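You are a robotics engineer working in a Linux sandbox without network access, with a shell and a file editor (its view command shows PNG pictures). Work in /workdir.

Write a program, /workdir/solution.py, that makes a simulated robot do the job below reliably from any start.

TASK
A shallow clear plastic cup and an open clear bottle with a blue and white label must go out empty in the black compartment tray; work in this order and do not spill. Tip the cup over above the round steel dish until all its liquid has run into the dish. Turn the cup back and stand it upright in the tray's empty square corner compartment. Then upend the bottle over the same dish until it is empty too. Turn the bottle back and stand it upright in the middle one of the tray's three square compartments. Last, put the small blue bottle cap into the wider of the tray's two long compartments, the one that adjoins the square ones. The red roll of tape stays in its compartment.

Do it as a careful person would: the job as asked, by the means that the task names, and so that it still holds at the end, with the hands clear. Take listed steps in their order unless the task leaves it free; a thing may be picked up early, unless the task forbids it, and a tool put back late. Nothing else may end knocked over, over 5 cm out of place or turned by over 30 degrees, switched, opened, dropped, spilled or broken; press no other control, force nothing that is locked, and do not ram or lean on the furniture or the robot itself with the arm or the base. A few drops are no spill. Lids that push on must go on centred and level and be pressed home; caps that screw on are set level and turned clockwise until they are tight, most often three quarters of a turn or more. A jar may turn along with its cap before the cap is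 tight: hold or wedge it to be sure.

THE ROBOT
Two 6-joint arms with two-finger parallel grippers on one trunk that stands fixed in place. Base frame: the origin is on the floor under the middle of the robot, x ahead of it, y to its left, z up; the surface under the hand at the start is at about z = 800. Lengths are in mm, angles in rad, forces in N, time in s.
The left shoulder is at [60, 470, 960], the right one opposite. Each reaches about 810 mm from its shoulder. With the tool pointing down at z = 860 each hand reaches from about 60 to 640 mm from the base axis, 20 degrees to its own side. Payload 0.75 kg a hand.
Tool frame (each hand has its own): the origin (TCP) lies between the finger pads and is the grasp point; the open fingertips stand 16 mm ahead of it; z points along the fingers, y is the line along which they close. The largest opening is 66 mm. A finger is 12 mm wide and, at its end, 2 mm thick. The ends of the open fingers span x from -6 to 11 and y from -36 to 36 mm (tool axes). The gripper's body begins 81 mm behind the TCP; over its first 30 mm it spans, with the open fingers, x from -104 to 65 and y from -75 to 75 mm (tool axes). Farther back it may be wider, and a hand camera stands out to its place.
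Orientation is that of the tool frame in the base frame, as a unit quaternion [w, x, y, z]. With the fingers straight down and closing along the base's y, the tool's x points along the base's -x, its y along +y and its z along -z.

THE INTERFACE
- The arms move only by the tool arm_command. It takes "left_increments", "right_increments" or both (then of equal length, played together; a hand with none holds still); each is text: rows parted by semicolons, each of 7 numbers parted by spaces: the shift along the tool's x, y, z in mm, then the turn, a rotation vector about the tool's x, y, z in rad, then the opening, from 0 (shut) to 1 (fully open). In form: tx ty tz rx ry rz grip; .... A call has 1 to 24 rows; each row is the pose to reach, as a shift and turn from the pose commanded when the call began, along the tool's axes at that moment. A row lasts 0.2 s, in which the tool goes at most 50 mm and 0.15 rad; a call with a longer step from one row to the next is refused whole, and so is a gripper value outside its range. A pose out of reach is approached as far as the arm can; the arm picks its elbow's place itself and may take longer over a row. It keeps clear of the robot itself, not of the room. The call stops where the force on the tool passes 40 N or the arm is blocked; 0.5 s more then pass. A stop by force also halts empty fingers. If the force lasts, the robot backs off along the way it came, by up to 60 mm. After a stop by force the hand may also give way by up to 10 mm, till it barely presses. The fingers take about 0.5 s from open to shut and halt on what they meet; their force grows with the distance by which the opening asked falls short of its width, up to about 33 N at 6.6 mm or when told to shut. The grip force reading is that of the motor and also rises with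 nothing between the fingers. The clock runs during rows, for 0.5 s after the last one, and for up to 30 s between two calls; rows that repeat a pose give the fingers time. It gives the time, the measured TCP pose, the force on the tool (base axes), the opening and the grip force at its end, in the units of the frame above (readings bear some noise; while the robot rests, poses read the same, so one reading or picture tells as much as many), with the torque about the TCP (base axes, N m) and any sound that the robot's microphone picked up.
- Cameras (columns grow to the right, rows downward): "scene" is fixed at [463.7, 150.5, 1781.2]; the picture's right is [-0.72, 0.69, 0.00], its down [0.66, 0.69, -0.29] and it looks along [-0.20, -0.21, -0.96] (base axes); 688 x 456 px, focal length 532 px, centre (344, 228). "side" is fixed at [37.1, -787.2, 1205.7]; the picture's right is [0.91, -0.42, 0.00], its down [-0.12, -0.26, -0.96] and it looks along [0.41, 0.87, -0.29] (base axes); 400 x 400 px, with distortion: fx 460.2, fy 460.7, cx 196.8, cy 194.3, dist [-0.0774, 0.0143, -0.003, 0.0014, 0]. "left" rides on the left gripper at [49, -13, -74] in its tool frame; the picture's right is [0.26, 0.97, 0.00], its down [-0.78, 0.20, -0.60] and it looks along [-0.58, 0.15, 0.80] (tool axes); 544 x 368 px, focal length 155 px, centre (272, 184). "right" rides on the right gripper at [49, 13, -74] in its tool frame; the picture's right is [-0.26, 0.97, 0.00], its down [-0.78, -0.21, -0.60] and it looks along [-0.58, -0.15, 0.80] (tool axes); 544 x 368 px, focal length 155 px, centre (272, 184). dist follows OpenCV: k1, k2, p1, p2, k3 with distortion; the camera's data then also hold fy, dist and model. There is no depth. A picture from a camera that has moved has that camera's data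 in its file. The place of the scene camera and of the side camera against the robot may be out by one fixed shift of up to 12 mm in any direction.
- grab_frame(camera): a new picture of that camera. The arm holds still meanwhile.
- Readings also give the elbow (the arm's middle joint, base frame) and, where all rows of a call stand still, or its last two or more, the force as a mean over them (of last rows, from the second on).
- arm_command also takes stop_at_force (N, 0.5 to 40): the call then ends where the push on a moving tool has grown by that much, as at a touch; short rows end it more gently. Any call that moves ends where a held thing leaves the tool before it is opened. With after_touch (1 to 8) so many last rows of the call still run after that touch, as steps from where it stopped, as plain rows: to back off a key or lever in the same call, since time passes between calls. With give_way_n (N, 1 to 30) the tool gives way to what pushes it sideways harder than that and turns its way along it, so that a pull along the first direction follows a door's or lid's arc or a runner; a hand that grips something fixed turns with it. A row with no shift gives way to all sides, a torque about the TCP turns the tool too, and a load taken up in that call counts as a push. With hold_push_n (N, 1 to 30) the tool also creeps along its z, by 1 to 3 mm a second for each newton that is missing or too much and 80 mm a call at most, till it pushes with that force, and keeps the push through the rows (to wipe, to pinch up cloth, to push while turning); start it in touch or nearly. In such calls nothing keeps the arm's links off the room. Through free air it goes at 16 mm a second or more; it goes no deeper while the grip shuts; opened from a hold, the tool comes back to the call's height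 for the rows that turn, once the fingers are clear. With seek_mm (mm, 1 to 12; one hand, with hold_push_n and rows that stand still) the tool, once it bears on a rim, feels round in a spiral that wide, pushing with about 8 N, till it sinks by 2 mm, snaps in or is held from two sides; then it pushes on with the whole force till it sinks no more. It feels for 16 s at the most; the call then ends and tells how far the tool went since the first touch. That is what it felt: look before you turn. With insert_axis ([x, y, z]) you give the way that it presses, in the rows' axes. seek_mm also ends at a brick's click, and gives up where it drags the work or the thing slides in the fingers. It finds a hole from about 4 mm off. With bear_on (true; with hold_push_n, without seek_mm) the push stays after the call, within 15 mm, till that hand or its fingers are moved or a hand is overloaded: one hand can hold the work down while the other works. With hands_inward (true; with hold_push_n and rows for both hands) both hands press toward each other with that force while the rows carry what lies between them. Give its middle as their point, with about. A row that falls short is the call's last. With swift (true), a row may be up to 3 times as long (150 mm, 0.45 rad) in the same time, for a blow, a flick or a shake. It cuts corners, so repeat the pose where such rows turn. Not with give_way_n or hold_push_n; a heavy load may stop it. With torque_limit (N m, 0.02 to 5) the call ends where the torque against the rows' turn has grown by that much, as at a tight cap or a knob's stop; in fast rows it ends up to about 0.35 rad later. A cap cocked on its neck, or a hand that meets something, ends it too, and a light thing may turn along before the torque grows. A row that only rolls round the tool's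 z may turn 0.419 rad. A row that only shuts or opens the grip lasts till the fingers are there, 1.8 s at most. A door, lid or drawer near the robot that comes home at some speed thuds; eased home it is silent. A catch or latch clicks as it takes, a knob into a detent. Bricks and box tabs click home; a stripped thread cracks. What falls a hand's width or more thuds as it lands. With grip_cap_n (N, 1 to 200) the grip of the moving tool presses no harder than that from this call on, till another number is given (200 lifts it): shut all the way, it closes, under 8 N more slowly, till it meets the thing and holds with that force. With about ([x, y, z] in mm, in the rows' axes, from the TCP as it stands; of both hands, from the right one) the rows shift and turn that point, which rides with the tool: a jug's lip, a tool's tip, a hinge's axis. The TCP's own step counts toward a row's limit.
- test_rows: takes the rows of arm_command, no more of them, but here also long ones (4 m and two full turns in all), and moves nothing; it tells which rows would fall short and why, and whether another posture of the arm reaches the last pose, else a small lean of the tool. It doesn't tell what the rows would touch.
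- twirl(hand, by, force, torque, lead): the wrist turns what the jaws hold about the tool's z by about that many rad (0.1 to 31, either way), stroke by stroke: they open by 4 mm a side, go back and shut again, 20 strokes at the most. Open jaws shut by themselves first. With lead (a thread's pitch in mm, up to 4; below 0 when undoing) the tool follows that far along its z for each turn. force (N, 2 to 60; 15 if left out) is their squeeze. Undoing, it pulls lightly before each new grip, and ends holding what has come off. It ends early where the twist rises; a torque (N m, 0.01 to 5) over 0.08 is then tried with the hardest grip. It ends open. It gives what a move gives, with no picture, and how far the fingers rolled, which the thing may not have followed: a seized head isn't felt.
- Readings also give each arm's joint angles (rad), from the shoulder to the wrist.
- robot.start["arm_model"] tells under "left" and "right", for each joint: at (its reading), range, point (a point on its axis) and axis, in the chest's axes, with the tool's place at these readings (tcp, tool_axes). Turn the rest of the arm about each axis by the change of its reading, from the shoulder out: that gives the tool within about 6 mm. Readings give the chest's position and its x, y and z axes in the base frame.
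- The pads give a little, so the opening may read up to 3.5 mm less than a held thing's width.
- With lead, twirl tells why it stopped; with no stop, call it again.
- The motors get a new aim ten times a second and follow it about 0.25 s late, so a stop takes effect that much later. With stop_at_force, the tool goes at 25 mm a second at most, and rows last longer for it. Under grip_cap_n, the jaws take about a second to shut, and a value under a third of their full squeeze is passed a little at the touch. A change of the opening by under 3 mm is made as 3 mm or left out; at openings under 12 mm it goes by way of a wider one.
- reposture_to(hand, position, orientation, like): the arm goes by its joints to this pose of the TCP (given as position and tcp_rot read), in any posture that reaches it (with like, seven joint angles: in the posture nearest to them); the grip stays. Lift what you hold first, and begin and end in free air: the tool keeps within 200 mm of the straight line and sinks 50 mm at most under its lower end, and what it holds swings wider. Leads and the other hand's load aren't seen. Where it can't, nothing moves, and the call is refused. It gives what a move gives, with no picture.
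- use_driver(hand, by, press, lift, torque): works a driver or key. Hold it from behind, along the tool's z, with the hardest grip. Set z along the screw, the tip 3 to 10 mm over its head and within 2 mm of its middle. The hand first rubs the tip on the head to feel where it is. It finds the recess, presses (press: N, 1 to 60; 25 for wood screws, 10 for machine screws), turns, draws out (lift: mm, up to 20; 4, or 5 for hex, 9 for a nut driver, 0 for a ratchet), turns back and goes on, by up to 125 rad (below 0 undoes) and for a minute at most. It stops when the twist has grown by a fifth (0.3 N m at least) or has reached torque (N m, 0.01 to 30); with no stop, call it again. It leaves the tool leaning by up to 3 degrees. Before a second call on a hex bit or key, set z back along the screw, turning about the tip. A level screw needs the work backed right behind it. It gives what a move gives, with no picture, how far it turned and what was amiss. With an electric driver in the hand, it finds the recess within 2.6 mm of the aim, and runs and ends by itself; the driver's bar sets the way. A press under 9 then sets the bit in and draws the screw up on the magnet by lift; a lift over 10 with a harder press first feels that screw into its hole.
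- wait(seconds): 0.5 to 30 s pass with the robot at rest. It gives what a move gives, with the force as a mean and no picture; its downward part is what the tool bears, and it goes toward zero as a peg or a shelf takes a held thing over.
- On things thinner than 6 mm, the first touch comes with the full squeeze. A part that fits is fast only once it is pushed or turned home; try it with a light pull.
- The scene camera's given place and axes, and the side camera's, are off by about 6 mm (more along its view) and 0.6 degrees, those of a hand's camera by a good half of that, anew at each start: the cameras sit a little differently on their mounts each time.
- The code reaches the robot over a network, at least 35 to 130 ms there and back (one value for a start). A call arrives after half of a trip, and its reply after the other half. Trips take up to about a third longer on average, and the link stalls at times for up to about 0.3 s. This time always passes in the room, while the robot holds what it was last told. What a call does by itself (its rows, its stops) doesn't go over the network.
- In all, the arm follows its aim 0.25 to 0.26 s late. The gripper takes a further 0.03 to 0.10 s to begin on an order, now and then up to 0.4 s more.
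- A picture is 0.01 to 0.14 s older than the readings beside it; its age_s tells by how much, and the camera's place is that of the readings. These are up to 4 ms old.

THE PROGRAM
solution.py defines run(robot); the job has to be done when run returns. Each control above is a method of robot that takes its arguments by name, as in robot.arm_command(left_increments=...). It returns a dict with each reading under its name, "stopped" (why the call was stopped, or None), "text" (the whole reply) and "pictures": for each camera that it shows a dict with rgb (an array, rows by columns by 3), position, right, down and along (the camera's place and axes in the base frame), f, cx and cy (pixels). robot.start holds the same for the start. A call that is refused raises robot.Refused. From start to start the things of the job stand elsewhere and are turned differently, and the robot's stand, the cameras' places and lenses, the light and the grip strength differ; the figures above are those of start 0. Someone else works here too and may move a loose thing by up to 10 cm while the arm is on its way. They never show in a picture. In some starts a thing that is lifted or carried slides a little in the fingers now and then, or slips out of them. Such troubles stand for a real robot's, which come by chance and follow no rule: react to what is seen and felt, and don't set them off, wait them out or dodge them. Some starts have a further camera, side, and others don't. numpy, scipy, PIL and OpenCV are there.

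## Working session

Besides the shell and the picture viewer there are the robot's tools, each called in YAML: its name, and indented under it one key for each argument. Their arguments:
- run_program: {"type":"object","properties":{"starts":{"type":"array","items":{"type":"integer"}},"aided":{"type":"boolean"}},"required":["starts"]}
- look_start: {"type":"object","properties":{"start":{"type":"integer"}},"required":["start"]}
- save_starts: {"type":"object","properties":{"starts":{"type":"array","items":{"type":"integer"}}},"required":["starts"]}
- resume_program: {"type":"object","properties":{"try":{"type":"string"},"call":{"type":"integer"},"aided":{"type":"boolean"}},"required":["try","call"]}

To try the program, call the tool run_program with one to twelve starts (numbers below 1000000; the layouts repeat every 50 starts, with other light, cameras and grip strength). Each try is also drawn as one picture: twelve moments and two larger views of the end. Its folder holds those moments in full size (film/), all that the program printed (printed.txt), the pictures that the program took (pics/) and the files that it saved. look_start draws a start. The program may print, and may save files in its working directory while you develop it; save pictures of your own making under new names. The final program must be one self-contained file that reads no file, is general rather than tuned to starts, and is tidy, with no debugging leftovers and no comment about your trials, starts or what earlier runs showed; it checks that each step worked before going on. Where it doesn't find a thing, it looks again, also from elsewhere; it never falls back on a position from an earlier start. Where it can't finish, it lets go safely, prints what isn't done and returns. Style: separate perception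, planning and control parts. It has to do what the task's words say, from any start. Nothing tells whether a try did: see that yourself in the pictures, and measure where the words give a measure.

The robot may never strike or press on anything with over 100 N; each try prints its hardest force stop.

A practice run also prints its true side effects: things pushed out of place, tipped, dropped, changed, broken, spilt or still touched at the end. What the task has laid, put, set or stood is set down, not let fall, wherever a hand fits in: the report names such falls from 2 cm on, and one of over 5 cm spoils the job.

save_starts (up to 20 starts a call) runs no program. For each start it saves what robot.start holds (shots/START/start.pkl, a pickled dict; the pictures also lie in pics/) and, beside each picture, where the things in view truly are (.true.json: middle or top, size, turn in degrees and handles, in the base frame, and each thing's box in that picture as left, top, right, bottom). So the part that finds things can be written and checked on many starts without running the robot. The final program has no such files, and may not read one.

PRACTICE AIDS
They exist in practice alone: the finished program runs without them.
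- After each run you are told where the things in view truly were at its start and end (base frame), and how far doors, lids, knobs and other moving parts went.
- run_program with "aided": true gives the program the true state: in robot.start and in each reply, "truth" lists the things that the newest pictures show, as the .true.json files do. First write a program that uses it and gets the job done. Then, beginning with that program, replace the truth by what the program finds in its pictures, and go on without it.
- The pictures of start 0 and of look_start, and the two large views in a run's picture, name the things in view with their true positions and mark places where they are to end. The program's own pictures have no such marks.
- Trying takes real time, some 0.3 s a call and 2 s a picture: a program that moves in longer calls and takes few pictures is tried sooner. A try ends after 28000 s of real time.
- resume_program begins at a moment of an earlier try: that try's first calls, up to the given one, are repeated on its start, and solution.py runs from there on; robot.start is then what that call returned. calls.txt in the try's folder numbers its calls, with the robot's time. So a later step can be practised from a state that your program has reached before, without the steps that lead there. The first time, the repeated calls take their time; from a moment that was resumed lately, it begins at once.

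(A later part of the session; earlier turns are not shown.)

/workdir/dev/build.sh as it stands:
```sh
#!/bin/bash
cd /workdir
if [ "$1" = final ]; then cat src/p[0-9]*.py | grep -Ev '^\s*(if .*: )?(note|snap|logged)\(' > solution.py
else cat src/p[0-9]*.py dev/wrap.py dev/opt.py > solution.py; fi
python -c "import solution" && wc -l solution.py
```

run_program:
  starts: [55,52,57,59]
  aided: true

```text
start 55: the program ran to its end; ended at 457 s after 223 calls; force stops 0; side effects: none; picture: runs/050_start55/film.png
truly, at the start (base frame, mm): clear scrap cup middle [345.0, 298.0, 816.0], turned -19.0 degrees; steel dish middle [355.0, -50.0, 818.0], turned -90.0 degrees; tray top [297.0, -156.0, 804.0], turned -90.0 degrees; alcohol bottle middle [258.0, 16.0, 874.0], turned 148.0 degrees; tray top [297.0, -230.0, 804.0], turned -90.0 degrees; lid middle [440.0, 10.0, 808.0], turned -90.0 degrees; tray top [356.0, -230.0, 804.0], turned -90.0 degrees; parts tray middle [335.0, -230.0, 817.0], turned -90.0 degrees; insulating tape middle [297.0, -304.0, 813.0], turned -90.0 degrees; blue battery plug middle [535.0, -79.0, 804.0], turned 0.0 degrees; flight battery middle [535.0, 50.0, 814.0], turned -90.0 degrees; red lead of the blue battery middle [546.0, -25.0, 804.0]; black lead of the blue battery middle [556.0, -25.0, 803.0]; right tricopter motor middle [610.0, -279.0, 822.0], turned to -0.0 degrees (shut 0.0, open 360.0); thin bamboo skewer middle [649.0, -155.0, 809.0], turned 131.0 degrees; pitch stick middle [573.0, 267.0, 851.0], turned to 0.0 degrees (shut -26.0, open 26.0)
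truly, at the end (base frame, mm): clear scrap cup middle [297.0, -163.0, 824.0], turned 57.0 degrees; steel dish middle [355.0, -50.0, 818.0], turned -90.0 degrees; tray top [297.0, -166.0, 804.0], turned -89.0 degrees; alcohol bottle middle [296.0, -237.0, 878.0], turned -141.0 degrees; tray top [298.0, -240.0, 804.0], turned -89.0 degrees; lid middle [357.0, -299.0, 812.0], turned 39.0 degrees; tray top [357.0, -239.0, 804.0], turned -89.0 degrees; stubby screwdriver middle [410.0, 570.0, 816.0], turned -110.0 degrees; tail tricopter motor middle [577.0, -533.0, 866.0], turned to -0.0 degrees (shut 0.0, open 360.0); beeper switch middle [529.0, 360.0, 840.0], slid to 0.0 (shut 0.0, open 10.0); circuit board middle [515.0, 480.0, 804.0], turned -90.0 degrees; marker pen middle [280.0, 610.0, 809.0], turned -80.0 degrees; throttle stick middle [564.0, 353.0, 849.0], turned to -26.0 degrees (shut -26.0, open 26.0); insulating tape middle [299.0, -313.0, 813.0], turned -89.0 degrees; radio power switch middle [577.0, 315.0, 840.0], slid to 0.0 (shut 0.0, open 10.0); parts tray middle [336.0, -239.0, 817.0], turned -89.0 degrees
truly, parts that move: right tricopter motor turns from 0 (shut) to 360 (open) degrees: -0 at the start, -0 to -0 on the way, -0 at the end; pitch stick turns from -26 (shut) to 26 (open) degrees: 0 at the start, 0 to 0 on the way, 0 at the end; beeper switch slides from 0 (shut) to 10 (open) mm: 0 at the start, 0 to 0 on the way, 0 at the end; throttle stick turns from -26 (shut) to 26 (open) degrees: -26 at the start, -26 to -26 on the way, -26 at the end; radio power switch slides from 0 (shut) to 10 (open) mm: 0 at the start, 0 to 0 on the way, 0 at the end; arming switch slides from 0 (shut) to 10 (open) mm: 0 at the start, 0 to 0 on the way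, 0 at the end; flight camera turns from 0 (shut) to 50 (open) degrees: 17 at the start, 17 to 17 on the way, 17 at the end; front left motor turns from 0 (shut) to 360 (open) degrees: -0 at the start, -0 to -0 on the way, -0 at the end
Done.

start 52: the program ran to its end; ended at 348 s after 160 calls; force stops 0; side effects: none; picture: runs/050_start52/film.png
truly, at the start (base frame, mm): clear scrap cup middle [307.0, 145.0, 816.0], turned -168.0 degrees; steel dish middle [363.0, 32.0, 818.0], turned -90.0 degrees; tray top [297.0, -156.0, 804.0], turned -90.0 degrees; alcohol bottle middle [437.0, 159.0, 874.0], turned -178.0 degrees; tray top [297.0, -230.0, 804.0], turned -90.0 degrees; lid middle [440.0, 10.0, 808.0], turned -90.0 degrees; tray top [356.0, -230.0, 804.0], turned -90.0 degrees; parts tray middle [335.0, -230.0, 817.0], turned -90.0 degrees; insulating tape middle [297.0, -304.0, 813.0], turned -90.0 degrees; flight battery middle [535.0, 50.0, 814.0], turned -90.0 degrees; blue battery plug middle [535.0, -79.0, 804.0], turned 0.0 degrees; arming switch middle [529.0, 270.0, 840.0], slid to 0.0 (shut 0.0, open 10.0); red lead of the blue battery middle [546.0, -25.0, 804.0]; pitch stick middle [573.0, 267.0, 851.0], turned to 0.0 degrees (shut -26.0, open 26.0); black lead of the blue battery middle [556.0, -25.0, 803.0]; beeper switch middle [529.0, 360.0, 840.0], slid to 0.0 (shut 0.0, open 10.0)
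truly, at the end (base frame, mm): clear scrap cup middle [308.0, -152.0, 825.0], turned 134.0 degrees; steel dish middle [363.0, 32.0, 818.0], turned -90.0 degrees; tray top [307.0, -154.0, 804.0], turned -93.0 degrees; alcohol bottle middle [305.0, -230.0, 878.0], turned 84.0 degrees; tray top [304.0, -227.0, 804.0], turned -93.0 degrees; lid middle [356.0, -291.0, 812.0], turned 92.0 degrees; tray top [363.0, -230.0, 804.0], turned -93.0 degrees; tail tricopter motor middle [577.0, -533.0, 866.0], turned to -0.0 degrees (shut 0.0, open 360.0); stubby screwdriver middle [410.0, 570.0, 816.0], turned -110.0 degrees; beeper switch middle [529.0, 360.0, 840.0], slid to 0.0 (shut 0.0, open 10.0); circuit board middle [515.0, 480.0, 804.0], turned -90.0 degrees; marker pen middle [280.0, 610.0, 809.0], turned -80.0 degrees; throttle stick middle [564.0, 353.0, 849.0], turned to -26.0 degrees (shut -26.0, open 26.0); insulating tape middle [301.0, -301.0, 813.0], turned -93.0 degrees; arming switch middle [529.0, 270.0, 840.0], slid to 0.0 (shut 0.0, open 10.0); radio power switch middle [577.0, 315.0, 840.0], slid to 0.0 (shut 0.0, open 10.0)
truly, parts that move: arming switch slides from 0 (shut) to 10 (open) mm: 0 at the start, 0 to 0 on the way, 0 at the end; pitch stick turns from -26 (shut) to 26 (open) degrees: 0 at the start, 0 to 0 on the way, 0 at the end; beeper switch slides from 0 (shut) to 10 (open) mm: 0 at the start, 0 to 0 on the way, 0 at the end; throttle stick turns from -26 (shut) to 26 (open) degrees: -26 at the start, -26 to -26 on the way, -26 at the end; radio power switch slides from 0 (shut) to 10 (open) mm: 0 at the start, 0 to 0 on the way, 0 at the end; tail tricopter motor turns from 0 (shut) to 360 (open) degrees: -0 at the start, -0 to -0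 on the way, -0 at the end; right tricopter motor turns from 0 (shut) to 360 (open) degrees: -0 at the start, -0 to -0 on the way, -0 at the end; flight camera turns from 0 (shut) to 50 (open) degrees: 17 at the start, 17 to 17 on the way, 17 at the end
Done.

start 57: the program ran to its end; ended at 396 s after 187 calls; force stops 0; side effects: none; picture: runs/050_start57/film.png
truly, at the start (base frame, mm): clear scrap cup middle [409.0, 234.0, 816.0], turned -34.0 degrees; steel dish middle [361.0, 10.0, 818.0], turned 10.0 degrees; tray top [347.0, -106.0, 804.0], turned -90.0 degrees; alcohol bottle middle [473.0, 121.0, 874.0], turned -177.0 degrees; tray top [347.0, -180.0, 804.0], turned -90.0 degrees; lid middle [490.0, 60.0, 808.0], turned -90.0 degrees; tray top [406.0, -180.0, 804.0], turned -90.0 degrees; parts tray middle [385.0, -180.0, 817.0], turned -90.0 degrees; insulating tape middle [347.0, -254.0, 813.0], turned -90.0 degrees; blue battery plug middle [585.0, -29.0, 804.0], turned 0.0 degrees; flight battery middle [585.0, 100.0, 814.0], turned -90.0 degrees; red lead of the blue battery middle [596.0, 25.0, 804.0]; right tricopter motor middle [660.0, -229.0, 822.0], turned to -0.0 degrees (shut 0.0, open 360.0); black lead of the blue battery middle [606.0, 25.0, 803.0]
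truly, at the end (base frame, mm): clear scrap cup middle [352.0, -110.0, 822.0], turned -104.0 degrees; steel dish middle [361.0, 10.0, 818.0], turned 10.0 degrees; tray top [353.0, -111.0, 804.0], turned -91.0 degrees; alcohol bottle middle [357.0, -182.0, 878.0], turned 160.0 degrees; tray top [352.0, -185.0, 804.0], turned -91.0 degrees; lid middle [408.0, -246.0, 812.0], turned 29.0 degrees; tray top [411.0, -186.0, 804.0], turned -91.0 degrees; stubby screwdriver middle [460.0, 620.0, 816.0], turned -110.0 degrees; tail tricopter motor middle [627.0, -483.0, 866.0], turned to -0.0 degrees (shut 0.0, open 360.0); marker pen middle [330.0, 660.0, 809.0], turned -80.0 degrees; throttle stick middle [614.0, 403.0, 849.0], turned to -26.0 degrees (shut -26.0, open 26.0); clockwise spare propeller middle [390.0, -660.0, 803.0], turned -78.0 degrees; anticlockwise spare propeller middle [330.0, -660.0, 803.0], turned -96.0 degrees; circuit board middle [565.0, 530.0, 804.0], turned -90.0 degrees; insulating tape middle [351.0, -258.0, 813.0], turned -91.0 degrees; flight battery middle [490.0, -660.0, 814.0], turned -90.0 degrees
truly, parts that move: right tricopter motor turns from 0 (shut) to 360 (open) degrees: -0 at the start, -0 to -0 on the way, -0 at the end; throttle stick turns from -26 (shut) to 26 (open) degrees: -26 at the start, -26 to -26 on the way, -26 at the end; pitch stick turns from -26 (shut) to 26 (open) degrees: 0 at the start, 0 to 0 on the way, 0 at the end; arming switch slides from 0 (shut) to 10 (open) mm: 0 at the start, 0 to 0 on the way, 0 at the end; beeper switch slides from 0 (shut) to 10 (open) mm: 0 at the start, 0 to 0 on the way, 0 at the end; radio power switch slides from 0 (shut) to 10 (open) mm: 0 at the start, 0 to 0 on the way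, 0 at the end; tail tricopter motor turns from 0 (shut) to 360 (open) degrees: -0 at the start, -0 to -0 on the way, -0 at the end; front left motor turns from 0 (shut) to 360 (open) degrees: -0 at the start, -0 to -0 on the way, -0 at the end
Done.

start 59: the program ran to its end; ended at 328 s after 150 calls; force stops 0; side effects: none; picture: runs/050_start59/film.png
truly, at the start (base frame, mm): clear scrap cup middle [406.0, 191.0, 816.0], turned -38.0 degrees; steel dish middle [355.0, -50.0, 818.0], turned -90.0 degrees; tray top [297.0, -156.0, 804.0], turned -90.0 degrees; alcohol bottle middle [304.0, 56.0, 874.0], turned -94.0 degrees; tray top [297.0, -230.0, 804.0], turned -90.0 degrees; lid middle [440.0, 10.0, 808.0], turned -90.0 degrees; tray top [356.0, -230.0, 804.0], turned -90.0 degrees; parts tray middle [335.0, -230.0, 817.0], turned -90.0 degrees; insulating tape middle [297.0, -304.0, 813.0], turned -90.0 degrees; flight battery middle [535.0, 50.0, 814.0], turned -90.0 degrees; blue battery plug middle [535.0, -78.0, 804.0], turned 0.0 degrees; arming switch middle [529.0, 270.0, 840.0], slid to 0.0 (shut 0.0, open 10.0); red lead of the blue battery middle [546.0, -25.0, 804.0]; black lead of the blue battery middle [556.0, -25.0, 803.0]; pitch stick middle [573.0, 267.0, 851.0], turned to 0.0 degrees (shut -26.0, open 26.0); right tricopter motor middle [610.0, -279.0, 822.0], turned to -0.0 degrees (shut 0.0, open 360.0)
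truly, at the end (base frame, mm): clear scrap cup middle [299.0, -160.0, 826.0], turned -89.0 degrees; steel dish middle [355.0, -50.0, 818.0], turned -90.0 degrees; tray top [299.0, -161.0, 804.0], turned -89.0 degrees; alcohol bottle middle [307.0, -233.0, 878.0], turned -3.0 degrees; tray top [299.0, -235.0, 804.0], turned -89.0 degrees; lid middle [358.0, -162.0, 812.0], turned 43.0 degrees; tray top [359.0, -235.0, 804.0], turned -89.0 degrees; stubby screwdriver middle [410.0, 570.0, 816.0], turned -110.0 degrees; tail tricopter motor middle [577.0, -533.0, 866.0], turned to -0.0 degrees (shut 0.0, open 360.0); beeper switch middle [529.0, 360.0, 840.0], slid to 0.0 (shut 0.0, open 10.0); circuit board middle [515.0, 480.0, 804.0], turned -90.0 degrees; insulating tape middle [300.0, -308.0, 813.0], turned -89.0 degrees; marker pen middle [280.0, 610.0, 809.0], turned -80.0 degrees; arming switch middle [529.0, 270.0, 840.0], slid to 0.0 (shut 0.0, open 10.0); flight battery middle [440.0, -710.0, 814.0], turned -90.0 degrees; pitch stick middle [573.0, 267.0, 851.0], turned to 0.0 degrees (shut -26.0, open 26.0)
truly, parts that move: arming switch slides from 0 (shut) to 10 (open) mm: 0 at the start, 0 to 0 on the way, 0 at the end; pitch stick turns from -26 (shut) to 26 (open) degrees: 0 at the start, 0 to 0 on the way, 0 at the end; right tricopter motor turns from 0 (shut) to 360 (open) degrees: -0 at the start, -0 to -0 on the way, -0 at the end; tail tricopter motor turns from 0 (shut) to 360 (open) degrees: -0 at the start, -0 to -0 on the way, -0 at the end; beeper switch slides from 0 (shut) to 10 (open) mm: 0 at the start, 0 to 0 on the way, 0 at the end; radio power switch slides from 0 (shut) to 10 (open) mm: 0 at the start, 0 to 0 on the way, 0 at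 the end; throttle stick turns from -26 (shut) to 26 (open) degrees: -26 at the start, -26 to -26 on the way, -26 at the end; front left motor turns from 0 (shut) to 360 (open) degrees: -0 at the start, -0 to -0 on the way, -0 at the end
Done.
```

```bash
cd /workdir/dev; export OMP_NUM_THREADS=1 OPENBLAS_NUM_THREADS=1; python tl.py 050
```

```text
start52 |14 cup r60 p1.05/115 <55 INJ offgoal 12 2> <57 MOVED tray[4 0 0]t0> <60 MOVED tray[3 0 0]t0> let@62 -38,75,29t0 |68 cup r90 <82 seat True 7.77 4.29> |87 bottle r23 p3.07/138 let@137 -39,0,79t3 |145 cap r67 let@182 16,-61,12t1 || END -38,75,25t5 -37,-3,78t0 17,-61,12t0
start55 |14 cup l60 p2.2/115 <53 INJ offgoal 3 -12> <59 MOVED tray[ 0 -5  0]t0> <62 MOVED tray[-1 -3  0]t0> let@64 -35,66,40t16 |71 cup r90 <81 MOVED tray[ 1 -2  0]t0> <82 MOVED tray[-1 -2  0]t0> <86 MOVED tray[ 2 -3  0]t0> <94 seat False 11.94 30.07> |98 cup l60 let@135 -39,78,38t5 <135 MOVED tray[-2  1  0]t0> |142 cup r80 <154 MOVED tray[2 5 0]t0> <157 seat True 3.14 4.48> |162 bottle r23 p3.05/138 let@213 -38,2,78t2 |221 cap r74 let@258 20,-60,12t1 || END -38,77,24t7 -40,3,78t0 20,-60,12t0
start57 |14 cup l60 p0.99/115 <51 INJ offgoal 6 -6> <53 MOVED tray[ 1 -3  0]t0> <54 MOVED tray[ 3 -3  0]t0> let@57 -39,74,27t0 |64 cup r90 <78 seat True 5.15 0.93> |83 bottle r23 p3.04/138 let@136 -36,3,79t3 |145 cap l67 let@178 -44,318,9t3 |184 cap r60 let@221 18,-60,14t9 || END -39,75,22t0 -33,3,78t0 19,-60,12t0
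start59 |14 cup l60 p2.92/103 <51 INJ offgoal 0 -8> <54 MOVED tray[ 0 -2  0]t0> <55 MOVED tray[ 0 -4  0]t0> let@59 -37,75,31t0 |66 cup r90 <81 seat True 7.95 1.6> |86 bottle r23 p3.21/150 <127 INJ offgoal 9 0> <130 MOVED tray[2 1 0]t0> let@132 -30,2,79t0 |140 cap r67 let@175 21,73,13t5 || END -37,76,26t2 -30,3,78t0 22,73,12t0
```

```bash
cd /workdir/dev; export OMP_NUM_THREADS=1 OPENBLAS_NUM_THREADS=1; : > opt.py; ./build.sh; rm -rf src_050; cp -r ../src src_050
```

```text
1892 solution.py
```

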